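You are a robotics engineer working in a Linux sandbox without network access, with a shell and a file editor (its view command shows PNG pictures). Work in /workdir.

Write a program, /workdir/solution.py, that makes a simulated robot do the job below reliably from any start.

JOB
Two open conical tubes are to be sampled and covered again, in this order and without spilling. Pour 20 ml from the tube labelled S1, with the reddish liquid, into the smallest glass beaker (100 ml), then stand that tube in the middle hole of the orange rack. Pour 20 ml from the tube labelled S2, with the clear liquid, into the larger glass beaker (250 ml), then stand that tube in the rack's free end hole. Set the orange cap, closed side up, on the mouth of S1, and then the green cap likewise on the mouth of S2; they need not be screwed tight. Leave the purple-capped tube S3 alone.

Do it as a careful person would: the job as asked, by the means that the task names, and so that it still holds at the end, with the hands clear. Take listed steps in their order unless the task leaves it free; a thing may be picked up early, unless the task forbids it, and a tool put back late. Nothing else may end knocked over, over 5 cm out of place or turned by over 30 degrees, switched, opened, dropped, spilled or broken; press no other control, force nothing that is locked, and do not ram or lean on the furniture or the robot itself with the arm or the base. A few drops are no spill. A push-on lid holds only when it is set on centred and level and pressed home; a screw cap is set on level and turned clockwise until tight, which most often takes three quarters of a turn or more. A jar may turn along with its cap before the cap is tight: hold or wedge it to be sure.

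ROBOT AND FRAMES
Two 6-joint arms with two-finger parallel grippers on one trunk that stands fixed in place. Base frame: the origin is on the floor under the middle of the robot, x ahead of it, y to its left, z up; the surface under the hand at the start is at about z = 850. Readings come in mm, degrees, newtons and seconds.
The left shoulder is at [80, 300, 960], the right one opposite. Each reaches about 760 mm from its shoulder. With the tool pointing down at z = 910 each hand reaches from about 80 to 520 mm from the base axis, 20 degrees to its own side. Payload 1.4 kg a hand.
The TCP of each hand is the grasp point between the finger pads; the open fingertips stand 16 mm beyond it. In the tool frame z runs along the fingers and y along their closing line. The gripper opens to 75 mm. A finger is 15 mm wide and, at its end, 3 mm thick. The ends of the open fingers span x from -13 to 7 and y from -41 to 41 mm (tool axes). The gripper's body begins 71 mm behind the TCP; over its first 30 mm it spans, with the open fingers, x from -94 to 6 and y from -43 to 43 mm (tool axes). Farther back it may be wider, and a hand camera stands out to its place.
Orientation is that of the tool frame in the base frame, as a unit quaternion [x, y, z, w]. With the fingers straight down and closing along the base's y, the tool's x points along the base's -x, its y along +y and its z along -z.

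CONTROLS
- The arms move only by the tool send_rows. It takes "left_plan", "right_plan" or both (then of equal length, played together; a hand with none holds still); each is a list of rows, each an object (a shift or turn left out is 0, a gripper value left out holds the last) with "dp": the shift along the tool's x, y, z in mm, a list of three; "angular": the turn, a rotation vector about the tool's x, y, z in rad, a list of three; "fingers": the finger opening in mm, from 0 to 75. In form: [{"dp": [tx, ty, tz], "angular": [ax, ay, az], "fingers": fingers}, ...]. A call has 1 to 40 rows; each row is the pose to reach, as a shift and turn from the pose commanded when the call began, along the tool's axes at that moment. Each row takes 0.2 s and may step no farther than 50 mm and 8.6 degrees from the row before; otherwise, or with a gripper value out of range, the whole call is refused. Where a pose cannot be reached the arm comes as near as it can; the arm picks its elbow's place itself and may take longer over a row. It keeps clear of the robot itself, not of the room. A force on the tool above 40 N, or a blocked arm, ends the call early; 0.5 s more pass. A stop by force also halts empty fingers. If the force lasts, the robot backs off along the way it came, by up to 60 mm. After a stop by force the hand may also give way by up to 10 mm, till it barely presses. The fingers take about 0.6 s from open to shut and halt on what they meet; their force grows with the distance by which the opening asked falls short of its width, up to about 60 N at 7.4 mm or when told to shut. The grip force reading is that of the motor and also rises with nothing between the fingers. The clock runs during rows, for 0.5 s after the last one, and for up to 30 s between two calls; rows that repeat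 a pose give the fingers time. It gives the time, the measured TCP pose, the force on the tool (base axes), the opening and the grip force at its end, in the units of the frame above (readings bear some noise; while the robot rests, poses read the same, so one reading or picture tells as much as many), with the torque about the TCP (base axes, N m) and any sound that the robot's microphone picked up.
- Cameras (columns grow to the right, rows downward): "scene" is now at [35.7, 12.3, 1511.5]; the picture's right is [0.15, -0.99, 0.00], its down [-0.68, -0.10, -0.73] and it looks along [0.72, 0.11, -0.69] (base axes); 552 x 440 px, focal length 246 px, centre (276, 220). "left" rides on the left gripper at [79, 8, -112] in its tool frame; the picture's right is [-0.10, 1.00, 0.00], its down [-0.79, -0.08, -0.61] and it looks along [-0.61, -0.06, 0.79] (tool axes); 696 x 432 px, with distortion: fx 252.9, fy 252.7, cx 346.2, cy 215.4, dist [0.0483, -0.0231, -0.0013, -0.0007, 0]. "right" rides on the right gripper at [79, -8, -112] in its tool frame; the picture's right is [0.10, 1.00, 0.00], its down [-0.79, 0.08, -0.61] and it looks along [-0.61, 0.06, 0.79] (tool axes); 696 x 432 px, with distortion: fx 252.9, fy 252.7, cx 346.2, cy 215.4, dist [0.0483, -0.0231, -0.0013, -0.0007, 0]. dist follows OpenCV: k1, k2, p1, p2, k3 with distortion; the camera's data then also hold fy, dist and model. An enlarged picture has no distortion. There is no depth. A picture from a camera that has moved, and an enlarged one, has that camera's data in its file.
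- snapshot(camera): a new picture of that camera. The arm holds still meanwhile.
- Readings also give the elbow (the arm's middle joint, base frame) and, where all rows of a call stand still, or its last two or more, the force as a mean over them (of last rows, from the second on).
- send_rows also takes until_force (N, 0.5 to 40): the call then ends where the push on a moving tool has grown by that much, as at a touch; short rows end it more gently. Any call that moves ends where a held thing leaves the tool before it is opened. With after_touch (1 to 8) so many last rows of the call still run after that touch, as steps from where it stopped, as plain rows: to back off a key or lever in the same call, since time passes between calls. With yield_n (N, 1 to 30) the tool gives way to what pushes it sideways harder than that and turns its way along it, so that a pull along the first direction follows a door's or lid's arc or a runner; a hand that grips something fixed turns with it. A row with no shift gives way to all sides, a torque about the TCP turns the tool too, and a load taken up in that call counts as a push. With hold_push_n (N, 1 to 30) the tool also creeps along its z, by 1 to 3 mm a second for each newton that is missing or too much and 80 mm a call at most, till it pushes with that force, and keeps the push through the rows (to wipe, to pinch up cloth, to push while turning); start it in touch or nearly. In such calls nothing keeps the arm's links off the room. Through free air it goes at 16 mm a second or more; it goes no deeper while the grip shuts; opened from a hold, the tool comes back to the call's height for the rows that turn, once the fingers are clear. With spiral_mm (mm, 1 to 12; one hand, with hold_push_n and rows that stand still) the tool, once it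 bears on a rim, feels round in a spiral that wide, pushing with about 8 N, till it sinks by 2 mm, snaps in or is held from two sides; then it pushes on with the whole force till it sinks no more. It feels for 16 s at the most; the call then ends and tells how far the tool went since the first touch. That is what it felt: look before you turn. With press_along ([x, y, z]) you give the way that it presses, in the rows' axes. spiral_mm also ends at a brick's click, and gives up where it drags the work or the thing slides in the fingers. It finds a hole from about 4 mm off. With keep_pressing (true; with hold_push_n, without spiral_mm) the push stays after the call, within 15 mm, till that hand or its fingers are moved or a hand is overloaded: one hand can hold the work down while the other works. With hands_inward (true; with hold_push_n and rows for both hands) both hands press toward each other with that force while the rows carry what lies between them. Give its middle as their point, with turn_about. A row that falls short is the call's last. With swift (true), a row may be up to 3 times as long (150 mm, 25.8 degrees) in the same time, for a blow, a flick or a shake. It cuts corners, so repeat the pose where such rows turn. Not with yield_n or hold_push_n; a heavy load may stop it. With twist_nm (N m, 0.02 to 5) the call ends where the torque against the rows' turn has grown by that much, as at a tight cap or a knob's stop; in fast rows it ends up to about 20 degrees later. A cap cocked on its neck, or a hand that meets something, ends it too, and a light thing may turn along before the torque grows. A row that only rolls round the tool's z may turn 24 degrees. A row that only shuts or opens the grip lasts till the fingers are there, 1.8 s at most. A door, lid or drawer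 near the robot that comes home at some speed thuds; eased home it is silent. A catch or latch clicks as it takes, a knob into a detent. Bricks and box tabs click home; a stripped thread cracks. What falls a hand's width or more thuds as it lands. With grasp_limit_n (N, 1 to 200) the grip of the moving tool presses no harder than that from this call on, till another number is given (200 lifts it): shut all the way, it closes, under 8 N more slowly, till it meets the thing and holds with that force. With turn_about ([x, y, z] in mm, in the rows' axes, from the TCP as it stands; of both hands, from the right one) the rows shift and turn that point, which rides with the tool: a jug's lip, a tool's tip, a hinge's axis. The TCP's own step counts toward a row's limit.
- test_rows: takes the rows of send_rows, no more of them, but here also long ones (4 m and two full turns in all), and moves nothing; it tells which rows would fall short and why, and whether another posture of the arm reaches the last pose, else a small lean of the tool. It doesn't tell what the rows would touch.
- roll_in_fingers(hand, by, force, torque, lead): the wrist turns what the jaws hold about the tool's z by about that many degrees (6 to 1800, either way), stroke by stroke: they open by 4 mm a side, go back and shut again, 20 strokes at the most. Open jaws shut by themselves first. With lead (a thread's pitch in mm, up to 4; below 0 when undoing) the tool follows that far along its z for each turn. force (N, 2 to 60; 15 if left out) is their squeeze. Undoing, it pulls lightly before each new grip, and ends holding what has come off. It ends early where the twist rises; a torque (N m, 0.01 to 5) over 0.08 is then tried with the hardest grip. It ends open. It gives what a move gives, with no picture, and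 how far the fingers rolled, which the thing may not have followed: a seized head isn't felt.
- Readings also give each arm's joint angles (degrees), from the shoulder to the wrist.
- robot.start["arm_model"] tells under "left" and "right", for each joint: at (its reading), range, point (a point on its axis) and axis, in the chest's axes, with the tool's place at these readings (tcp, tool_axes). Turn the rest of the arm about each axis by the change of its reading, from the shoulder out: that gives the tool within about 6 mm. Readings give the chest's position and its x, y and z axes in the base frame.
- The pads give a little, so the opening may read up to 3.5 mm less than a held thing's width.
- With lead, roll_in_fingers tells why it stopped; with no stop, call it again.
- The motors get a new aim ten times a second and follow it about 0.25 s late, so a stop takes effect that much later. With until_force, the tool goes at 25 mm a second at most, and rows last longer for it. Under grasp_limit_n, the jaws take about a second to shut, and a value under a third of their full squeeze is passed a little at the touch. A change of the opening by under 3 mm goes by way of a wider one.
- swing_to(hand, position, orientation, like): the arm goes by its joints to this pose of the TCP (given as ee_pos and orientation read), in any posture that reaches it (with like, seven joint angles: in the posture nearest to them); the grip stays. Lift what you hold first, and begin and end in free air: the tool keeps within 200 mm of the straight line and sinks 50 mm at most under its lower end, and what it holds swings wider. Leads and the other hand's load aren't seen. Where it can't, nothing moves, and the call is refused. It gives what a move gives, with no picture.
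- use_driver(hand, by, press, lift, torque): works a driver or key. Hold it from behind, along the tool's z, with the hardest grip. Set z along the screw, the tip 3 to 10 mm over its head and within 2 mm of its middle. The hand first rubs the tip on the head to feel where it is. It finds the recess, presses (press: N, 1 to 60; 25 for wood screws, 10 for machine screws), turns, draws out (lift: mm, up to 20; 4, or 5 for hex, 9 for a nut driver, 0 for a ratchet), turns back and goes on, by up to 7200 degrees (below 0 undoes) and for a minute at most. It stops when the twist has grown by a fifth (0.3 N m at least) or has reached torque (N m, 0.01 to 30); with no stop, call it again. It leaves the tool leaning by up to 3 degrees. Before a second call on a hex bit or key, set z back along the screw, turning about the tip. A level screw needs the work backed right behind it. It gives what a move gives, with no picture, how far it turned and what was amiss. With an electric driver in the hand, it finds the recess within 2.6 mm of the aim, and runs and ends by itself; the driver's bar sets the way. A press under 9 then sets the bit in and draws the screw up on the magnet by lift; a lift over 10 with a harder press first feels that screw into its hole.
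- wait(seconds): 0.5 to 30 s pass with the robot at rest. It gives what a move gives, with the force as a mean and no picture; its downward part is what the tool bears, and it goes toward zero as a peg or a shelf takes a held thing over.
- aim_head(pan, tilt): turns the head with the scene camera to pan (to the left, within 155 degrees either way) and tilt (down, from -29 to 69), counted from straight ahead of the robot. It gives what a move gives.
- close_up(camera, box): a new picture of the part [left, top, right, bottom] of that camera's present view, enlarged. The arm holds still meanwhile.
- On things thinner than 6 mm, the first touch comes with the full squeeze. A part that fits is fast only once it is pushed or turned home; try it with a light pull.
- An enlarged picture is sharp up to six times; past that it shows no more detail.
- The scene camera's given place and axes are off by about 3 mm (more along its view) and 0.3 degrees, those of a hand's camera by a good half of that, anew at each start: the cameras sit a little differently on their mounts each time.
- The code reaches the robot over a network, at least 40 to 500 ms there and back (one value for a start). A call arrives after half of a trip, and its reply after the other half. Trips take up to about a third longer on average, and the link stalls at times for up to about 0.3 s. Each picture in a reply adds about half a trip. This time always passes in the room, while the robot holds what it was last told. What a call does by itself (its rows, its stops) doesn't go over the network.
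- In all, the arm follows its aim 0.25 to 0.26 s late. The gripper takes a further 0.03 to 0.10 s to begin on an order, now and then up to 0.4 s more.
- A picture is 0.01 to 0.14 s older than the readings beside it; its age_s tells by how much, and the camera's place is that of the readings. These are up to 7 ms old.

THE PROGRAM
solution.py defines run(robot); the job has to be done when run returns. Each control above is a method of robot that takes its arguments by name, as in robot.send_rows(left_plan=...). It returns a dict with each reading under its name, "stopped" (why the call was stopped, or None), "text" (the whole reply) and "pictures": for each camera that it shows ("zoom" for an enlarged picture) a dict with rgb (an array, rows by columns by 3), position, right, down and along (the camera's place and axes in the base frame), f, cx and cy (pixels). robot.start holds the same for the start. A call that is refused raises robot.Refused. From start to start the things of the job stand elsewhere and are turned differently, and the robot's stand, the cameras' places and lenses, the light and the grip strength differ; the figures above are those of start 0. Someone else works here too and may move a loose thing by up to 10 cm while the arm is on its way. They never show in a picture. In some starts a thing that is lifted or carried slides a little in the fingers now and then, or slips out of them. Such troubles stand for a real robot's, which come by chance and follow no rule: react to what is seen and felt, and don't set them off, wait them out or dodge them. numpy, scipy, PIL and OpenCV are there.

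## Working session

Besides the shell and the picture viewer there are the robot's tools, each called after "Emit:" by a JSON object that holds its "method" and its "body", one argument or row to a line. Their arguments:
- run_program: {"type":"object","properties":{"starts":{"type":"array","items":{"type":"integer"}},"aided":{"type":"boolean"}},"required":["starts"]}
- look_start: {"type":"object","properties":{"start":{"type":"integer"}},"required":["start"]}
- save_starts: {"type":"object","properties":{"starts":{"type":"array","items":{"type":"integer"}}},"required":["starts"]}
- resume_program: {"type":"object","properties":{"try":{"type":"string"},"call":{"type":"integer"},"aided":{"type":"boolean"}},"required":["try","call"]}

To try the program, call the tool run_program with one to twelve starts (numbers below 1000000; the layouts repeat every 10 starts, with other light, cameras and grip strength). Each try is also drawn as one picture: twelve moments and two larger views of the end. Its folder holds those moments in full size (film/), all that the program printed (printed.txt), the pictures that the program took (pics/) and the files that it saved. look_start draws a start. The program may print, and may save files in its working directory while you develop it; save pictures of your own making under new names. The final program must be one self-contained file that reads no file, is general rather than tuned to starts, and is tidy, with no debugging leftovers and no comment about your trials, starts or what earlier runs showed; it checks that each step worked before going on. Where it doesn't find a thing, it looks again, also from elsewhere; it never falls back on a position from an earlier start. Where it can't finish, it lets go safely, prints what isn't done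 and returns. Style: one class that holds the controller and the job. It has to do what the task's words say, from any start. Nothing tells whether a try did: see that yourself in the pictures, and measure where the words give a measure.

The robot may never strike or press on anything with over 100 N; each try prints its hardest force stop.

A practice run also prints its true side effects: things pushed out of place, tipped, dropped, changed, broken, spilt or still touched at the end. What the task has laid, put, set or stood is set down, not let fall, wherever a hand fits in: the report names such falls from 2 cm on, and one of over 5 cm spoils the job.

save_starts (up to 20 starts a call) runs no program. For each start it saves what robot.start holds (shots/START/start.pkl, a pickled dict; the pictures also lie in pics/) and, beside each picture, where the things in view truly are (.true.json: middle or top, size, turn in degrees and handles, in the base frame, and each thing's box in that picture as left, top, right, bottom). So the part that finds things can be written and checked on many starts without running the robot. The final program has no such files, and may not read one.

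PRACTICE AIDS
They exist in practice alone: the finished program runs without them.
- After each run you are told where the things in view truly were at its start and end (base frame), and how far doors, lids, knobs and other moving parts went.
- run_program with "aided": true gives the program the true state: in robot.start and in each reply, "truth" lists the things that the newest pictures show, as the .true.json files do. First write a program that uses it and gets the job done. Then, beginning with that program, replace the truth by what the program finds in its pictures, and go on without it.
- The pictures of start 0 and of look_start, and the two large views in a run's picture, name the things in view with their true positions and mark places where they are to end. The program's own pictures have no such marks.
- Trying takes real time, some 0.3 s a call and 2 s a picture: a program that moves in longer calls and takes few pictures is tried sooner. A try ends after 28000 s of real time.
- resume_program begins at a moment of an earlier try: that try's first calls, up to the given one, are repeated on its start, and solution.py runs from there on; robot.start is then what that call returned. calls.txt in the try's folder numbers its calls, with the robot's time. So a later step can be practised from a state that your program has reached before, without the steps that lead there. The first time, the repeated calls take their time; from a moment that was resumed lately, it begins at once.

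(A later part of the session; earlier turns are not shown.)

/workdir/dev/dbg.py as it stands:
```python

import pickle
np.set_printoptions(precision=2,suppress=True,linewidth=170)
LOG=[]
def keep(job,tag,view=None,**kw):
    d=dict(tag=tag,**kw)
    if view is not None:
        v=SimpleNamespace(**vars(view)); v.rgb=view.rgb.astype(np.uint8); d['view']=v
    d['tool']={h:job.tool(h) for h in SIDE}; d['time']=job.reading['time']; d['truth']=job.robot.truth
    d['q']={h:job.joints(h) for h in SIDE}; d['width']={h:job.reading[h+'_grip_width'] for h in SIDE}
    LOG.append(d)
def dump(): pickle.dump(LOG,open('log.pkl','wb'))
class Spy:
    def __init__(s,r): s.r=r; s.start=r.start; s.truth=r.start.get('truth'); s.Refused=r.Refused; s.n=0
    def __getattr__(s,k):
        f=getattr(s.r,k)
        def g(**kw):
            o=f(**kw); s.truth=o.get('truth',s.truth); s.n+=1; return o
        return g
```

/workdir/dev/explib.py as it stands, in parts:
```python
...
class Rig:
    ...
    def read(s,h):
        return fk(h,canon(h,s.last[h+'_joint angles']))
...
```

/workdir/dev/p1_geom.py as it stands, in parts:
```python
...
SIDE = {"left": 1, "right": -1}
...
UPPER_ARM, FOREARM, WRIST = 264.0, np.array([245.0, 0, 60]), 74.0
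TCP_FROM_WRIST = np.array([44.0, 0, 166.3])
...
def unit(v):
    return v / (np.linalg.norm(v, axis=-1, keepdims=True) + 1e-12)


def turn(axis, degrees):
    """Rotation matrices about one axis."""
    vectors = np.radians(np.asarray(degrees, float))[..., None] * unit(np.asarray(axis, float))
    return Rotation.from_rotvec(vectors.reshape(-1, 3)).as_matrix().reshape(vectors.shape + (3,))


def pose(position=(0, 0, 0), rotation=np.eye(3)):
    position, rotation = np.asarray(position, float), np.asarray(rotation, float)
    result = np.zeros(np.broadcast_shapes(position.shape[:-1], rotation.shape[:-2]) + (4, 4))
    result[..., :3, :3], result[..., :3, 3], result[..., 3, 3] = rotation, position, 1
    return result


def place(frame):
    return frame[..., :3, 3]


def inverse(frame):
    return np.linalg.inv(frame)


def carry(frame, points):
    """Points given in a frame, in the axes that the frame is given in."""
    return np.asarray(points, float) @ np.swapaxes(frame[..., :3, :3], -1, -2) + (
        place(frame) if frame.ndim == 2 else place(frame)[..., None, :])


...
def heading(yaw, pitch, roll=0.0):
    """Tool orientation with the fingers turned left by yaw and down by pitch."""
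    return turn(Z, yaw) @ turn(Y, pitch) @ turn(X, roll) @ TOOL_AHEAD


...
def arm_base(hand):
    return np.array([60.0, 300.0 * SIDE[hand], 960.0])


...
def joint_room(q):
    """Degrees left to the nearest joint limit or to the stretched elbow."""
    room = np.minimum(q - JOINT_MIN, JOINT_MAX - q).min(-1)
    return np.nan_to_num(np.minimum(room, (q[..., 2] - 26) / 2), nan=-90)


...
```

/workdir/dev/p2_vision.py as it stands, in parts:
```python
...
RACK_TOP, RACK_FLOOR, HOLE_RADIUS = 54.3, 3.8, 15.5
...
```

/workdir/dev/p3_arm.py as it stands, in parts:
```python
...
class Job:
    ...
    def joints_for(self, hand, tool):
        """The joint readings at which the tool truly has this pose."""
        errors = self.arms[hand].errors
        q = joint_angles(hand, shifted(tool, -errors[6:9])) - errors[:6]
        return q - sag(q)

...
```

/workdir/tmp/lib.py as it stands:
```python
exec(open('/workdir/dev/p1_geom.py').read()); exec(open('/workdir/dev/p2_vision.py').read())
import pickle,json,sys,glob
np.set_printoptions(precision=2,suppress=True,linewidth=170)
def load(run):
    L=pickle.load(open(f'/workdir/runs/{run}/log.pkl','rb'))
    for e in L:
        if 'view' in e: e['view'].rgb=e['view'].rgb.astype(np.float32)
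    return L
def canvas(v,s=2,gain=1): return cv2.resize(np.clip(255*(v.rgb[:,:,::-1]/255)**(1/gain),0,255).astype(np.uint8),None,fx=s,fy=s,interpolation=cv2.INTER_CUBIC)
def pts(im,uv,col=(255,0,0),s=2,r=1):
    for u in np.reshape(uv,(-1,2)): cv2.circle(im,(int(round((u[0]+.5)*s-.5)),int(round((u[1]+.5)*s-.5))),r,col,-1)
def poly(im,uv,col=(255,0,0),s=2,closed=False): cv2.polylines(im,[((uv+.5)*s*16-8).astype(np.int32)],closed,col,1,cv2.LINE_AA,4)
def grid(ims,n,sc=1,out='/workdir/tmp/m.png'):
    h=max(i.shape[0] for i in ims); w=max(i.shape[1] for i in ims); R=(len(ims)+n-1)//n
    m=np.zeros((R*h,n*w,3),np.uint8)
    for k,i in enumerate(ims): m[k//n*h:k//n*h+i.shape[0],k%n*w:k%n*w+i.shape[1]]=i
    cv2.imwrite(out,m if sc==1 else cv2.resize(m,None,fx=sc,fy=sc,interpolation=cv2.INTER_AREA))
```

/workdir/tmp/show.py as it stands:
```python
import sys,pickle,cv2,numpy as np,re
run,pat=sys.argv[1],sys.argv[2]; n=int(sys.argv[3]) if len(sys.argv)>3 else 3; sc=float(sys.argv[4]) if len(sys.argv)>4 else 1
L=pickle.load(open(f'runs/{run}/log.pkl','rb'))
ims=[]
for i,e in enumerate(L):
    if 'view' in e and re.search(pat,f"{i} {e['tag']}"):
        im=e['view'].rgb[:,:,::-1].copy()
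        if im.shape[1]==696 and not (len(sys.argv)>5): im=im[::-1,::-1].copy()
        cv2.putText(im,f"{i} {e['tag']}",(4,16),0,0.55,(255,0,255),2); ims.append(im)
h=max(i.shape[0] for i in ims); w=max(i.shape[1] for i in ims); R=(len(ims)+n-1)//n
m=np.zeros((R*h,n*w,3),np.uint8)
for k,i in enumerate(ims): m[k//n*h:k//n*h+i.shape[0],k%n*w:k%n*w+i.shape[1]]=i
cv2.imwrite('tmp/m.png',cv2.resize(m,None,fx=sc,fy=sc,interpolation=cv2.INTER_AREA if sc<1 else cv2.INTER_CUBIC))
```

View /workdir/tmp/m.png

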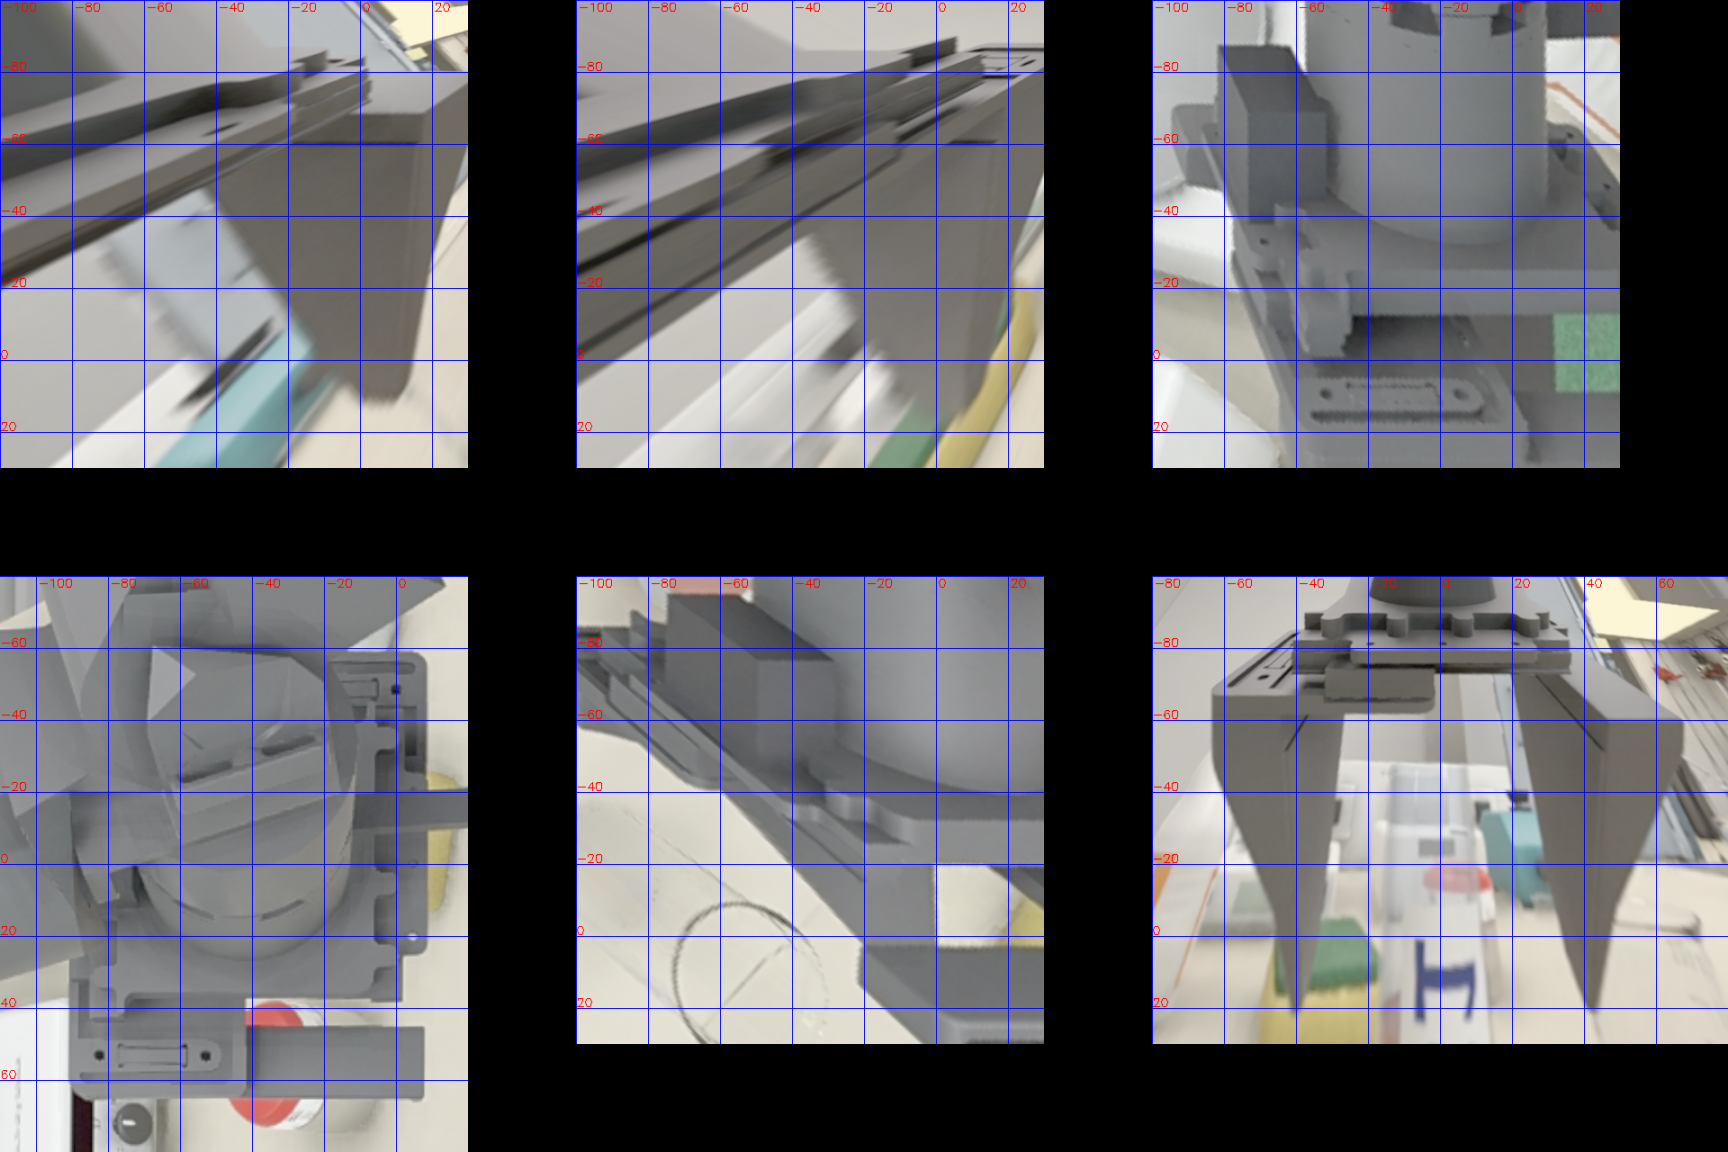

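```bash
cd /workdir
cat > dev/p2b_plan.py <<'E'


# ---------------------------------------------------------------- room for the arm

TUBE_RADIUS, TUBE_HEIGHT, GRIP_HEIGHT = 14.1, 113.0, 72.0
BEAKERS = {"small beaker": (27.0, 71.0), "large beaker": (37.0, 96.0)}
TRAVEL = 1065.0


def hand_balls(hand, opening):
    """Balls (x, y, z, radius, in the tool frame) that cover the fingers, the gripper and its camera."""
    balls = [(x, y, -80, 10) for x in np.linspace(-86, -2, 6) for y in np.linspace(-33, 33, 5)]
    balls += [(-44, 0, z, 31) for z in (-105, -135)] + [(-84, 0, -102, 16), (79, 8 * SIDE[hand], -112, 19)]
    balls += [(x, 6 * SIDE[hand], -122, 12) for x in (0, 20, 40, 58)]
    for s in (-1, 1):
        for z, thick in ((13, 2), (2, 3.5), (-10, 6), (-23, 8.5), (-36, 11), (-50, 13), (-64, 13)):
            far = -78 if z < -55 else -8 + 0.65 * (z - 16) + thick / 2
            balls += [(x, s * (opening / 2 + thick + (16 - z) / 25), z, thick + 1)
                      for x in np.linspace(far, 7 - thick, 2 + int(-far / 14))]
    return np.array(balls, float)


def tube_balls():
    return np.array([(0, 0, z, TUBE_RADIUS + 1) for z in np.linspace(8, TUBE_HEIGHT - 7, 9)])


def arm_balls(hand, tools, q):
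    """Middles and radii of balls that cover the wrist and the forearm."""
    wrist = place(tools) - tools[..., :3, :3] @ TCP_FROM_WRIST
    pan, upper, pitch = (np.radians(a)[..., None] for a in (q[..., 0], q[..., 1], q[..., 1:4].sum(-1) - 90))
    out = np.cos(pan) * X + np.sin(pan) * Y
    joint = wrist - WRIST * (np.cos(pitch) * out - np.sin(pitch) * Z)
    motor = wrist + 45 * (np.sin(pitch) * out + np.cos(pitch) * Z)
    elbow = arm_base(hand) + 20 * out + UPPER_ARM * (np.sin(upper) * out + np.cos(upper) * Z)
    middles = [wrist, motor, (wrist + joint) / 2] + [joint + share * (elbow - joint) for share in (0, 0.2, 0.4, 0.6)]
    return np.stack(middles, -2), np.array([40, 42, 45, 52, 50, 50, 50.0])


def gaps(points, posts, rack):
    """The distance from points to the nearest of the rack and some upright cylinders (x, y, radius, top)."""
    def outside(parts):
        return np.linalg.norm(np.maximum(parts, 0), axis=-1) + np.minimum(parts.max(-1), 0)

    local = (points - place(rack)) @ rack[:3, :3]
    nearest = outside(np.abs(local) - [33, 110, RACK_TOP])
    for x, y, radius, top in posts:
        across = np.hypot(points[..., 0] - x, points[..., 1] - y) - radius
        nearest = np.minimum(nearest, outside(np.stack([across, points[..., 2] - top], -1)))
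    return nearest


def tube_in_hand(pitch):
    """The pose in the tool frame of a tube that was gripped upright; its x points away from the wrist."""
    return inverse(pose(GRIP_HEIGHT * Z + heading(0, pitch) @ [2, 0, -3], heading(0, pitch)))


def pouring_poses(hold, spot, yaw, side, tilts):
    """Tool poses that tilt a held tube, with its lip over a spot and the fingers' heading at yaw.

    side is the direction round the tube, from its x, in which it is tipped. Below the tilt at which
    pouring can begin the tube is higher, so that upright it clears everything on the bench.
    """
    tilts = np.asarray(tilts, float)
    out = turn(Z, side) @ X
    tipped = turn(np.cross(Z, out), tilts)
    fingers = tipped @ hold[2, :3]
    tipped = turn(Z, yaw - np.degrees(np.arctan2(fingers[:, 1], fingers[:, 0]))) @ tipped
    rise = np.cos(np.radians(np.minimum(tilts / 66, 1) * 90)) ** 2 * (TRAVEL + TUBE_HEIGHT - GRIP_HEIGHT - spot[2])
    lip = TUBE_RADIUS * out + TUBE_HEIGHT * Z
    flow = unit((tipped @ (out + Z)) * [1, 1, 0])
    return pose(spot + rise[:, None] * Z - 5 * flow - tipped @ lip, tipped) @ inverse(hold)
E
cat > dev/p4_plan.py <<'E'

    # ------------------------------------------------------------ planning

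    def posts(self, skip=()):
        return [(*place(thing.frame)[:2], thing.radius, place(thing.frame)[2] + thing.height)
                for name, thing in self.things.items() if name not in skip]

    def room(self, hand, tools, opening, skip=(), hold=None):
        """For each pose, the least gap in mm between the arm, with the tube it holds, and the things."""
        q = self.joints_for(hand, tools)
        reach = joint_room(q)
        balls = hand_balls(hand, opening)
        if hold is not None:
            balls = np.vstack([balls, np.column_stack([carry(hold, tube_balls()[:, :3]), tube_balls()[:, 3]])])
        middles, radii = arm_balls(hand, tools, np.nan_to_num(q))
        points, radii = np.concatenate([carry(tools, balls[:, :3]), middles], -2), np.r_[balls[:, 3], radii]
        gap = (gaps(points, self.posts(skip), self.rack) - radii).min(-1)
        return np.where(reach < 3, -100, np.minimum(gap, 4 * reach))

    def bearing(self, hand, point):
        away = point - arm_base(hand)
        return np.degrees(np.arctan2(away[1], away[0]))

    def plan_reach(self, hand, point, hold, opening, skip):
        """The best way to face an upright thing at a point, coming from above: its worth and the tool's pose."""
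        offsets = np.arange(-60, 61, 5.0)
        tools = pose(point, turn(Z, self.bearing(hand, point) + offsets)) @ inverse(hold)
        rises = np.array([0, 25, 50, 90, TRAVEL - place(tools[0])[2]])
        room = self.room(hand, pose(rises[:, None, None] * Z) @ tools, opening, skip).min(0)
        worth = np.minimum(room, 22) - 0.06 * np.abs(offsets)
        return worth.max(), tools[worth.argmax()]

    def plan_pour(self, hand, name, beaker, hold):
        """The best way to pour into a beaker: its worth, and the spot, yaw and side for pouring_poses."""
        rim = carry(self.things[beaker].frame, self.things[beaker].height * Z)
        tilts, best = np.array([0, 15, 30, 42, 52, 60, 66, 72, 78, 85]), (-np.inf, None)
        for height in (22, 30, 40, 52):
            for side in (-60, -50, -42, -35, 35, 42, 50, 60):
                offsets = np.arange(-48, 49, 8.0)
                ways = [(rim + height * Z, self.bearing(hand, rim) + offset, side) for offset in offsets]
                tools = np.array([pouring_poses(hold, *way, tilts) for way in ways])
                room = np.minimum(self.room(hand, tools, 2 * TUBE_RADIUS, [name, beaker], hold).min(1),
                                  self.room(hand, tools, 2 * TUBE_RADIUS, [name], hold).min(1) + 8)
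                worth = np.minimum(room, 18) - 0.04 * np.abs(offsets) - 0.15 * (height - 22) - 0.25 * max(0, abs(side) - 42)
                if worth.max() > best[0]:
                    best = worth.max(), ways[worth.argmax()]
        return best
E
cat > tmp/g.py <<'E'
exec(open('tmp/lib.py').read()); exec(open('dev/p2b_plan.py').read()); exec(open('dev/p3_arm.py').read()+open('dev/p4_plan.py').read())
import time
def truth_things(j,T):
    c=np.array([t for t in T if t['name']=='tube rack'][0]['centre']); c[2]=850; j.rack=pose(c)
    tb=sorted([t['centre'] for t in T if t['name']=='sample tube' and t['centre'][2]<908],key=lambda c:c[1])
    bk=[t['centre'] for t in sorted([t for t in T if t['name']=='beaker'],key=lambda t:t['size'][0])]
    def th(p,r,h): return SimpleNamespace(frame=pose([p[0],p[1],850]),radius=r,height=h)
    j.things={'S1':th(tb[0],14.3,113),'S2':th(tb[1],14.3,113),'small beaker':th(bk[0],27.5,71),'large beaker':th(bk[1],37.5,96),'S3':th(c+[0,-84,0],17.5,120),'orange':th(c+[30,180,0],17.4,12),'green':th(c+[50,250,0],17.4,12)}
if __name__=='__main__':
  for st in range(10):
    j=Job(SimpleNamespace(start=pickle.load(open(f'shots/{st}/start.pkl','rb'))))
    truth_things(j,json.load(open(f'shots/{st}/pics/000_scene.true.json'))['things'])
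    for h,name,bk,hole in (('right','S1','small beaker',0),('left','S2','large beaker',84)):
        s=f'{st} {name}'
        for pitch in (32,40,48):
            hold=tube_in_hand(pitch); t=time.time()
            a,Ta=j.plan_reach(h,place(j.things[name].frame),hold,62,[name]); b,way=j.plan_pour(h,name,bk,hold); P=carry(j.rack,[0,hole,4]); c,Tc=j.plan_reach(h,P,hold,44,[name])
            yw=lambda T,p:np.degrees(np.arctan2(T[1,2],T[0,2]))-j.bearing(h,p)
            s+=f' | {pitch}: g{a:.0f}({yw(Ta,place(j.things[name].frame)):.0f}) p{b:.0f}(h{way[0][2]-850-j.things[bk].height:.0f} y{way[1]-j.bearing(h,way[0]):.0f} s{way[2]}) i{c:.0f}({yw(Tc,P):.0f})'
        print(s); j.things[name].frame=pose(P)
  print(time.time()-t)
E
python3 tmp/g.py
```

```text
0 S1 | 32: g22(-0) p5(h22 y-8 s60) i7(-10) | 40: g22(-0) p-100(h22 y0 s-42) i6(-10) | 48: g-100(-0) p-100(h22 y0 s-42) i6(-10)
0 S2 | 32: g22(0) p15(h40 y8 s-42) i7(0) | 40: g22(0) p13(h40 y8 s-50) i7(0) | 48: g22(0) p-100(h22 y0 s-42) i7(0)
1 S1 | 32: g19(55) p16(h30 y-16 s35) i7(-15) | 40: g19(50) p14(h30 y-8 s50) i6(-15) | 48: g19(55) p-100(h22 y0 s-42) i6(-15)
1 S2 | 32: g22(0) p15(h40 y8 s-42) i7(0) | 40: g22(0) p13(h40 y8 s-50) i7(0) | 48: g-100(0) p-100(h22 y0 s-42) i7(0)
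2 S1 | 32: g22(-0) p16(h30 y8 s-42) i7(-15) | 40: g22(-0) p-100(h22 y0 s-42) i6(-15) | 48: g22(-0) p-100(h22 y0 s-42) i6(-15)
2 S2 | 32: g22(-5) p15(h40 y8 s-42) i7(0) | 40: g22(-5) p15(h40 y16 s-42) i7(0) | 48: g22(-5) p13(h40 y8 s-50) i7(0)
3 S1 | 32: g22(-0) p-100(h22 y0 s-42) i7(-10) | 40: g22(-0) p-100(h22 y0 s-42) i6(-10) | 48: g22(-0) p-100(h22 y0 s-42) i6(-10)
3 S2 | 32: g21(-20) p15(h40 y8 s-42) i7(0) | 40: g20(-25) p11(h40 y0 s-60) i7(0) | 48: g-100(0) p-100(h22 y0 s-42) i7(0)
4 S1 | 32: g21(10) p16(h30 y-16 s35) i7(-15) | 40: g21(10) p16(h30 y-16 s35) i6(-15) | 48: g22(5) p15(h30 y16 s-42) i6(-15)
4 S2 | 32: g22(0) p15(h40 y8 s-42) i7(0) | 40: g22(0) p5(h30 y8 s-60) i7(0) | 48: g22(0) p-100(h22 y0 s-42) i7(0)
5 S1 | 32: g22(-0) p6(h30 y8 s-60) i6(-20) | 40: g22(-0) p-100(h22 y0 s-42) i6(-20) | 48: g22(-0) p-100(h22 y0 s-42) i5(-20)
5 S2 | 32: g17(-30) p15(h40 y8 s-42) i7(0) | 40: g-100(0) p15(h40 y16 s-42) i7(0) | 48: g-100(0) p11(h40 y8 s-50) i7(0)
6 S1 | 32: g22(-0) p14(h30 y0 s50) i6(-20) | 40: g22(-0) p-100(h22 y0 s-42) i6(-20) | 48: g22(-0) p-100(h22 y0 s-42) i5(-20)
6 S2 | 32: g21(-15) p11(h40 y0 s-60) i7(0) | 40: g21(-10) p-100(h22 y0 s-42) i7(0) | 48: g22(0) p-100(h22 y0 s-42) i7(0)
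7 S1 | 32: g22(-0) p16(h30 y16 s-35) i7(-15) | 40: g22(-0) p14(h30 y8 s-50) i6(-15) | 48: g22(-0) p-100(h22 y0 s-42) i6(-15)
7 S2 | 32: g22(0) p-100(h22 y0 s-42) i7(0) | 40: g22(0) p-100(h22 y0 s-42) i7(0) | 48: g22(0) p-100(h22 y0 s-42) i7(0)
8 S1 | 32: g21(5) p16(h30 y-16 s35) i6(-20) | 40: g22(5) p16(h30 y-16 s42) i6(-20) | 48: g-100(-0) p14(h40 y-16 s42) i5(-20)
8 S2 | 32: g22(0) p15(h40 y8 s-42) i7(0) | 40: g22(0) p15(h40 y16 s-42) i7(0) | 48: g22(0) p13(h40 y-8 s50) i7(0)
9 S1 | 32: g20(40) p16(h30 y-16 s35) i7(-15) | 40: g20(-35) p16(h30 y-16 s42) i6(-15) | 48: g20(-25) p16(h30 y-24 s35) i6(-15)
9 S2 | 32: g21(-15) p15(h40 y8 s-42) i7(0) | 40: g15(-5) p10(h40 y-8 s60) i7(0) | 48: g-100(0) p-100(h22 y0 s-42) i7(0)
0.41870784759521484
```

```bash
cd /workdir && ls dev tmp runs
```

```text
dev:
dbg.py
e1.py
e2.py
e3.py
e4.py
explib.py
kin.py
p1_geom.py
p2_vision.py
p2b_plan.py
p3_arm.py
p4_plan.py
vis0.py

runs:
002_start0
003_start0
004_start0
005_start0
006_start0
006_start1
006_start7
007_start7
008_start7

tmp:
a.py
b.py
c.py
d.py
e.py
e2.py
f.py
g.py
lib.py
m.png
m0.png
m4.png
m8.png
mont.py
poses.pkl
show.py
```

```bash
cd /workdir && cat dev/p1_geom.py dev/p2_vision.py
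```

```text
from types import SimpleNamespace

import cv2
import numpy as np
from scipy.ndimage import gaussian_filter1d, map_coordinates
from scipy.spatial.transform import Rotation

X, Y, Z = np.eye(3)
BENCH = 850.0
SIDE = {"left": 1, "right": -1}

# The arm. Joint angles are in degrees and counted for both arms as for the right one.
JOINT_MIN = np.array([-140, -88, 2, -88, 2, -118.0])
JOINT_MAX = np.array([140, 118, 175, 88, 178, 118.0])
UPPER_ARM, FOREARM, WRIST = 264.0, np.array([245.0, 0, 60]), 74.0
TCP_FROM_WRIST = np.array([44.0, 0, 166.3])
TOOL_AHEAD = np.array([[0, 0, 1], [0, 1, 0], [-1, 0, 0.0]])
FRICTION = np.array([0.25, 0.6, 0.55, 0.35, 0.3, 0.3])
BACKLASH = np.array([0.42, 0.06, 0.02, 0.02, 0.25, 0.06])


# ---------------------------------------------------------------- poses (4 x 4 matrices)

def unit(v):
    return v / (np.linalg.norm(v, axis=-1, keepdims=True) + 1e-12)


def turn(axis, degrees):
    """Rotation matrices about one axis."""
    vectors = np.radians(np.asarray(degrees, float))[..., None] * unit(np.asarray(axis, float))
    return Rotation.from_rotvec(vectors.reshape(-1, 3)).as_matrix().reshape(vectors.shape + (3,))


def pose(position=(0, 0, 0), rotation=np.eye(3)):
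    position, rotation = np.asarray(position, float), np.asarray(rotation, float)
    result = np.zeros(np.broadcast_shapes(position.shape[:-1], rotation.shape[:-2]) + (4, 4))
    result[..., :3, :3], result[..., :3, 3], result[..., 3, 3] = rotation, position, 1
    return result


def place(frame):
    return frame[..., :3, 3]


def inverse(frame):
    return np.linalg.inv(frame)


def carry(frame, points):
    """Points given in a frame, in the axes that the frame is given in."""
    return np.asarray(points, float) @ np.swapaxes(frame[..., :3, :3], -1, -2) + (
        place(frame) if frame.ndim == 2 else place(frame)[..., None, :])


def shifted(frame, shift):
    return pose(shift) @ frame


def from_step(step):
    """The pose for a shift in mm and a rotation vector in degrees."""
    return pose(step[:3], Rotation.from_rotvec(np.radians(step[3:])).as_matrix())


def to_step(frame):
    return np.r_[place(frame), np.degrees(Rotation.from_matrix(frame[:3, :3]).as_rotvec())]


def heading(yaw, pitch, roll=0.0):
    """Tool orientation with the fingers turned left by yaw and down by pitch."""
    return turn(Z, yaw) @ turn(Y, pitch) @ turn(X, roll) @ TOOL_AHEAD


def between(start, end, mm, degrees):
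    """Poses on the straight way from start to end, eased at both ends, in steps no longer than given."""
    shift = place(end) - place(start)
    spin = to_step(inverse(start) @ end)[3:]
    steps = max(np.linalg.norm(shift) / mm, np.linalg.norm(spin) / degrees)
    count = int(np.ceil(steps)) + (2 if steps > 1.5 else 0)
    speed = np.minimum(1, np.minimum(np.arange(count) + 0.5, np.arange(count)[::-1] + 0.5) / 2) if count else np.ones(1)
    share = (np.cumsum(speed) / speed.sum())[:, None]
    return pose(place(start) + share * shift,
                start[:3, :3] @ Rotation.from_rotvec(np.radians(share * spin)).as_matrix())


# ---------------------------------------------------------------- kinematics

def arm_base(hand):
    return np.array([60.0, 300.0 * SIDE[hand], 960.0])


def tool_pose(hand, q):
    q = np.asarray(q, float)
    axes = turn(Z, q[..., 0])
    point = arm_base(hand) + 20 * axes[..., 0]
    axes = axes @ turn(Y, q[..., 1])
    point = point + UPPER_ARM * axes[..., 2]
    axes = axes @ turn(Y, q[..., 2] - 90)
    point = point + axes @ FOREARM
    axes = axes @ turn(Y, q[..., 3])
    point = point + WRIST * axes[..., 0]
    axes = axes @ turn(Z, 90 - q[..., 4]) @ turn(X, q[..., 5]) @ TOOL_AHEAD
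    return pose(point + axes @ TCP_FROM_WRIST, axes)


def joint_angles(hand, tool):
    """The elbow-up joint angles for tool poses; not a number where they are too far away."""
    wrist = place(tool) - tool[..., :3, :3] @ TCP_FROM_WRIST - arm_base(hand)
    pan = np.arctan2(wrist[..., 1], wrist[..., 0])
    axes = turn(Z, -np.degrees(pan)) @ tool[..., :3, :3] @ TOOL_AHEAD.T
    yaw = np.arcsin(np.clip(axes[..., 1, 0], -1, 1))
    pitch = np.arctan2(-axes[..., 2, 0], axes[..., 0, 0])
    roll = np.arctan2(-axes[..., 1, 2], axes[..., 1, 1])
    out = np.hypot(wrist[..., 0], wrist[..., 1]) - 20 - WRIST * np.cos(pitch)
    up = wrist[..., 2] + WRIST * np.sin(pitch)
    forearm = np.linalg.norm(FOREARM)
    cosine = (out ** 2 + up ** 2 - UPPER_ARM ** 2 - forearm ** 2) / (2 * UPPER_ARM * forearm)
    bend = np.arccos(np.where(np.abs(cosine) < 1, cosine, np.nan))
    shoulder = np.arctan2(out, up) - np.arctan2(forearm * np.sin(bend), UPPER_ARM + forearm * np.cos(bend))
    elbow = bend + np.arctan2(FOREARM[2], FOREARM[0])
    return np.degrees(np.stack([pan, shoulder, elbow, pitch - shoulder - elbow + np.pi / 2, np.pi / 2 - yaw, roll], -1))


def joint_room(q):
    """Degrees left to the nearest joint limit or to the stretched elbow."""
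    room = np.minimum(q - JOINT_MIN, JOINT_MAX - q).min(-1)
    return np.nan_to_num(np.minimum(room, (q[..., 2] - 26) / 2), nan=-90)


def sag(q):
    """How far the joints give under the arm's weight, beyond what their motors read."""
    upper, fore, wrist = np.radians([q[..., 1], q[..., 1] + q[..., 2] - 90, q[..., 1] + q[..., 2] + q[..., 3] - 90])
    give = np.zeros(q.shape)
    give[..., 1] = 0.43 * np.sin(upper) + 0.24 * np.cos(fore)
    give[..., 3] = 0.55 * np.cos(wrist)
    return give


# ---------------------------------------------------------------- pictures

def make_view(picture):
    """A picture with its camera: frame has the picture's right, down and along as its axes."""
    left, _, right = np.linalg.svd(np.column_stack([picture["right"], picture["down"], picture["along"]]))
    return SimpleNamespace(
        rgb=picture["rgb"].astype(np.float32), frame=pose(picture["position"], left @ right),
        focal=np.array([picture["f"], picture.get("fy", picture["f"])]),
        centre=np.array([picture["cx"], picture["cy"]]) - 0.5,
        distortion=np.array(picture.get("dist", np.zeros(5)), float))


def project(view, points):
    local = (np.asarray(points, float) - place(view.frame)) @ view.frame[:3, :3]
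    depth = np.maximum(local[..., 2], 1e-3)
    x, y = np.clip(local[..., 0] / depth, -1.8, 1.8), np.clip(local[..., 1] / depth, -1.3, 1.3)
    if view.distortion.any():
        k1, k2, p1, p2, k3 = view.distortion
        r2 = x * x + y * y
        gain = 1 + r2 * (k1 + r2 * (k2 + r2 * k3))
        x, y = x * gain + 2 * p1 * x * y + p2 * (r2 + 2 * x * x), y * gain + p1 * (r2 + 2 * y * y) + 2 * p2 * x * y
    return np.stack([x, y], -1) * view.focal + view.centre


def rays(view, pixels):
    flat = (np.asarray(pixels, float) - view.centre) / view.focal
    if view.distortion.any():
        flat = cv2.undistortPoints(flat.reshape(-1, 1, 2), np.eye(3), view.distortion).reshape(flat.shape)
    return unit(np.concatenate([flat, np.ones(flat.shape[:-1] + (1,))], -1) @ view.frame[:3, :3].T)


def at_height(view, pixels, height):
    """Where the sight lines of pixels meet a level plane."""
    lines = rays(view, pixels)
    return place(view.frame) + lines * ((height - place(view.frame)[2]) / lines[..., 2:])


def in_view(view, pixels, margin=3):
    return ((pixels > margin) & (pixels < np.array(view.rgb.shape[1::-1]) - 1 - margin)).all(-1)


def sample(image, pixels):
    grid = np.ascontiguousarray(pixels.reshape(-1, pixels.shape[-2], 2), np.float32)
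    values = cv2.remap(image, grid, None, cv2.INTER_LINEAR, borderMode=cv2.BORDER_REPLICATE)
    return values.reshape(pixels.shape[:-1] + image.shape[2:])


def bench_colour(view):
    hsv = cv2.cvtColor(view.rgb / 255, cv2.COLOR_RGB2HSV)
    beige = (hsv[..., 0] > 20) & (hsv[..., 0] < 110) & (hsv[..., 1] > 0.08) & (hsv[..., 1] < 0.45) & (hsv[..., 2] > 0.45)
    return np.median(view.rgb[beige], 0)


# Mixes of red, green and blue, each relative to the bench's colour, that are zero on the bench.
TINTS = {"orange": (1, 0, -1), "green": (-1.2, 1.5, -0.3), "purple": (0, -1, 1)}


# ---------------------------------------------------------------- shapes

RACK_HOLES = np.array([-84.0, -42, 0, 42, 84])
RACK_TOP, RACK_FLOOR, HOLE_RADIUS = 54.3, 3.8, 15.5
RACK_BOARDS = [((-36, -110, 0), (36, 110, RACK_FLOOR)), ((-30, -110, 0), (30, -106, RACK_TOP)),
               ((-30, 106, 0), (30, 110, RACK_TOP)), ((-30, -110, RACK_TOP - 4.2), (30, 110, RACK_TOP))]
CAP_RADIUS, CAP_HEIGHT = 17.4, 11.6


def ring(radius, height, count, middle=(0, 0)):
    angles = np.arange(count) * 2 * np.pi / count
    out = np.column_stack([np.cos(angles), np.sin(angles), np.zeros(count)])
    return radius * out + [*middle, height], np.cross(Z, out)


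def line(start, end, spacing):
    start, end = np.array(start, float), np.array(end, float)
    count = max(1, int(np.linalg.norm(end - start) / spacing))
    return start + (end - start) * ((np.arange(count) + 0.5) / count)[:, None], np.tile(unit(end - start), (count, 1))


def joined(curves):
    return tuple(np.concatenate(part) for part in zip(*curves))


def side_lines(eye, radius, low, high, spacing):
    """The two lines along which a cylinder about z turns away from the eye."""
    toward, spread = np.arctan2(eye[1], eye[0]), np.arccos(min(1, radius / np.hypot(eye[0], eye[1])))
    feet = [radius * np.array([np.cos(angle), np.sin(angle), 0]) for angle in (toward - spread, toward + spread)]
    return [line(foot + low * Z, foot + high * Z, spacing) for foot in feet]


def box_span(eye, lines, low, high):
    with np.errstate(divide="ignore", invalid="ignore"):
        a, b = (np.array(low) - eye) / lines, (np.array(high) - eye) / lines
    return np.minimum(a, b).max(-1), np.maximum(a, b).min(-1)


def hits_cylinder(eye, lines, radius, height):
    a, b = (lines[..., :2] ** 2).sum(-1) + 1e-12, lines[..., :2] @ eye[:2]
    square = b * b - a * (eye[:2] @ eye[:2] - radius ** 2)
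    root = np.sqrt(np.maximum(square, 0))
    with np.errstate(divide="ignore", invalid="ignore"):
        foot, top = -eye[2] / lines[..., 2], (height - eye[2]) / lines[..., 2]
    enter = np.maximum((-b - root) / a, np.minimum(foot, top))
    return (square > 0) & (enter > 0) & (enter < np.minimum((-b + root) / a, np.maximum(foot, top)))


def hits_rack(eye, lines):
    spans = [box_span(eye, lines, low, high) for low, high in RACK_BOARDS]
    hit = [(enter < leave) & (enter > 0) for enter, leave in spans]
    ends = [eye + lines * np.where(hit[-1], along, 0)[..., None] for along in spans[-1]]
    for hole in RACK_HOLES:
        hit[-1] &= ~np.all([np.hypot(end[..., 0], end[..., 1] - hole) < HOLE_RADIUS for end in ends], 0)
    return np.any(hit, 0)


def rack_edges(_eye):
    curves = [ring(HOLE_RADIUS, z, 24, (0, hole)) for hole in RACK_HOLES for z in (RACK_BOARDS[-1][0][2], RACK_TOP)]
    for s in (-1, 1):
        curves += [line((s * x, -108, z), (s * x, 108, z), 5)
                   for x, z in ((36, 0), (36, RACK_FLOOR), (30, RACK_BOARDS[-1][0][2]), (30, RACK_TOP))]
        curves += [line((s * 30, y, 6), (s * 30, y, 48), 4) for y in (-110, -106, 106, 110)]
        curves += [line((-x, s * 110, z), (x, s * 110, z), 4) for x, z in ((34, 0), (28, RACK_TOP))]
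    return joined(curves)


def cap_edges(eye):
    return joined([ring(CAP_RADIUS, 0, 48), ring(CAP_RADIUS - 0.3, CAP_HEIGHT, 48)]
                  + side_lines(eye, CAP_RADIUS, 1, CAP_HEIGHT - 1, 2))


def tint_edge(tint):
    """Scores, along profiles that run outward, where a colour gives way to a pale background."""
    def score(profiles):
        colour = profiles @ np.array(TINTS[tint], np.float32)
        slope = -gaussian_filter1d(colour, 1.5, axis=1, order=1)
        beyond = np.minimum(np.arange(colour.shape[1]) + 6, colour.shape[1] - 1)
        return np.where((colour[:, beyond] < 0.25) & (profiles[:, beyond, 1] > 0.42), slope / 0.025, 0)
    return score


RACK = SimpleNamespace(edges=rack_edges, hits=hits_rack, score=tint_edge("orange"))
CAPS = {tint: SimpleNamespace(edges=cap_edges, score=tint_edge(tint),
                              hits=lambda eye, lines: hits_cylinder(eye, lines, CAP_RADIUS - 0.15, CAP_HEIGHT))
        for tint in TINTS}


# ---------------------------------------------------------------- fitting shapes to pictures

def outline(view, shape, frame, hidden=None):
    """The shape's edge points that lie on its outline in a view, their pixels and outward normals there."""
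    eye = carry(inverse(frame), place(view.frame))
    points, tangents = shape.edges(eye)
    pixels = project(view, carry(frame, points))
    along = unit(project(view, carry(frame, points + 0.2 * tangents)) - pixels)
    normals = along[:, ::-1] * [1, -1]
    gap = view.focal[0] / np.linalg.norm(eye - points, axis=1, keepdims=True)
    hit = [shape.hits(eye, rays(view, pixels + mm * gap * normals) @ frame[:3, :3]) for mm in (-1.8, -0.35, 0.35, 1.8)]
    keep = (hit[0] == hit[1]) & (hit[2] == hit[3]) & (hit[1] != hit[2]) & in_view(view, pixels)
    keep &= (carry(frame, points) - place(view.frame)) @ view.frame[:3, 2] > 20
    if hidden is not None:
        keep &= ~hidden(rays(view, pixels))
    return points[keep], pixels[keep], (normals * np.where(hit[1], 1, -1)[:, None])[keep]


def find_edges(view, score, pixels, normals, reach):
    """For each outline point the offset of the best edge along its normal, and whether there is one."""
    offsets = np.arange(-reach - 4, reach + 4.01, 0.5)
    response = score(sample(view.rgb, pixels[:, None] + normals[:, None] * offsets[:, None]) / view.bench)
    best = 8 + response[:, 8:-8].argmax(1)
    before, peak, after = (response[np.arange(len(best)), best + k] for k in (-1, 0, 1))
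    fine = np.clip(0.5 * (before - after) / np.minimum(before - 2 * peak + after, -1e-6), -1, 1)
    return offsets[best] + 0.5 * fine, (peak > 1) & (before <= peak) & (after <= peak)


def fit_shape(view, shape, guess, spread, reach, hidden=None):
    """Moves a shape from its guessed pose until its outline lies on the picture's edges.

    spread is the guess's uncertainty in the shape's own axes (mm, degrees), reach the first search
    width in pixels. The result tells the pose, the weight of the evidence for it, and how many of
    the outline's points, and what share of them, were found in place.
    """
    frame, prior = guess, np.diag(1 / np.array(spread, float) ** 2)
    result = SimpleNamespace(frame=guess, weight=np.zeros((6, 6)), count=0, share=0.0)
    for width in np.geomspace(reach, 2, 6).round():
        points, pixels, normals = outline(view, shape, frame, hidden)
        if len(points) < 8:
            break
        offsets, found = find_edges(view, shape.score, pixels, normals, width)
        points, normals, targets = points[found], normals[found], (pixels + normals * offsets[:, None])[found]
        for _ in range(3):
            def misses(step):
                return ((project(view, carry(frame @ from_step(step), points)) - targets) * normals).sum(1)
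            miss = misses(np.zeros(6))
            slopes = np.column_stack([(misses(0.01 * axis) - miss) / 0.01 for axis in np.eye(6)])
            weighted = slopes.T / (1 + (4 * miss / width) ** 2) / (0.3 * width) ** 2
            step = np.linalg.solve(weighted @ slopes + prior, -weighted @ miss - prior @ to_step(inverse(guess) @ frame))
            frame = frame @ from_step(step)
        count = int((np.abs(miss) < 1).sum())
        result = SimpleNamespace(frame=frame, weight=weighted @ slopes, count=count, share=count / len(found))
    return result


def swivel_onto(view, shape, frame, degrees):
    """The shape's pose after the swivel about the camera that best lays it on its colour in the picture."""
    points, _, normals = outline(view, shape, frame)
    mask = cv2.GaussianBlur(((view.rgb / view.bench) @ TINTS["orange"] > 0.4).astype(np.float32), (0, 0), 2.5)
    steps = np.arange(-degrees, degrees + 0.1, 0.8)
    turns = np.stack(np.meshgrid(steps, steps, steps[::4]), -1).reshape(-1, 3)
    frames = view.frame @ pose(rotation=Rotation.from_rotvec(np.radians(turns)).as_matrix()) @ inverse(view.frame) @ frame
    pixels = project(view, carry(frames, points))
    return frames[(sample(mask, pixels - 3 * normals) - sample(mask, pixels + 3 * normals)).sum(1).argmax()]
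```

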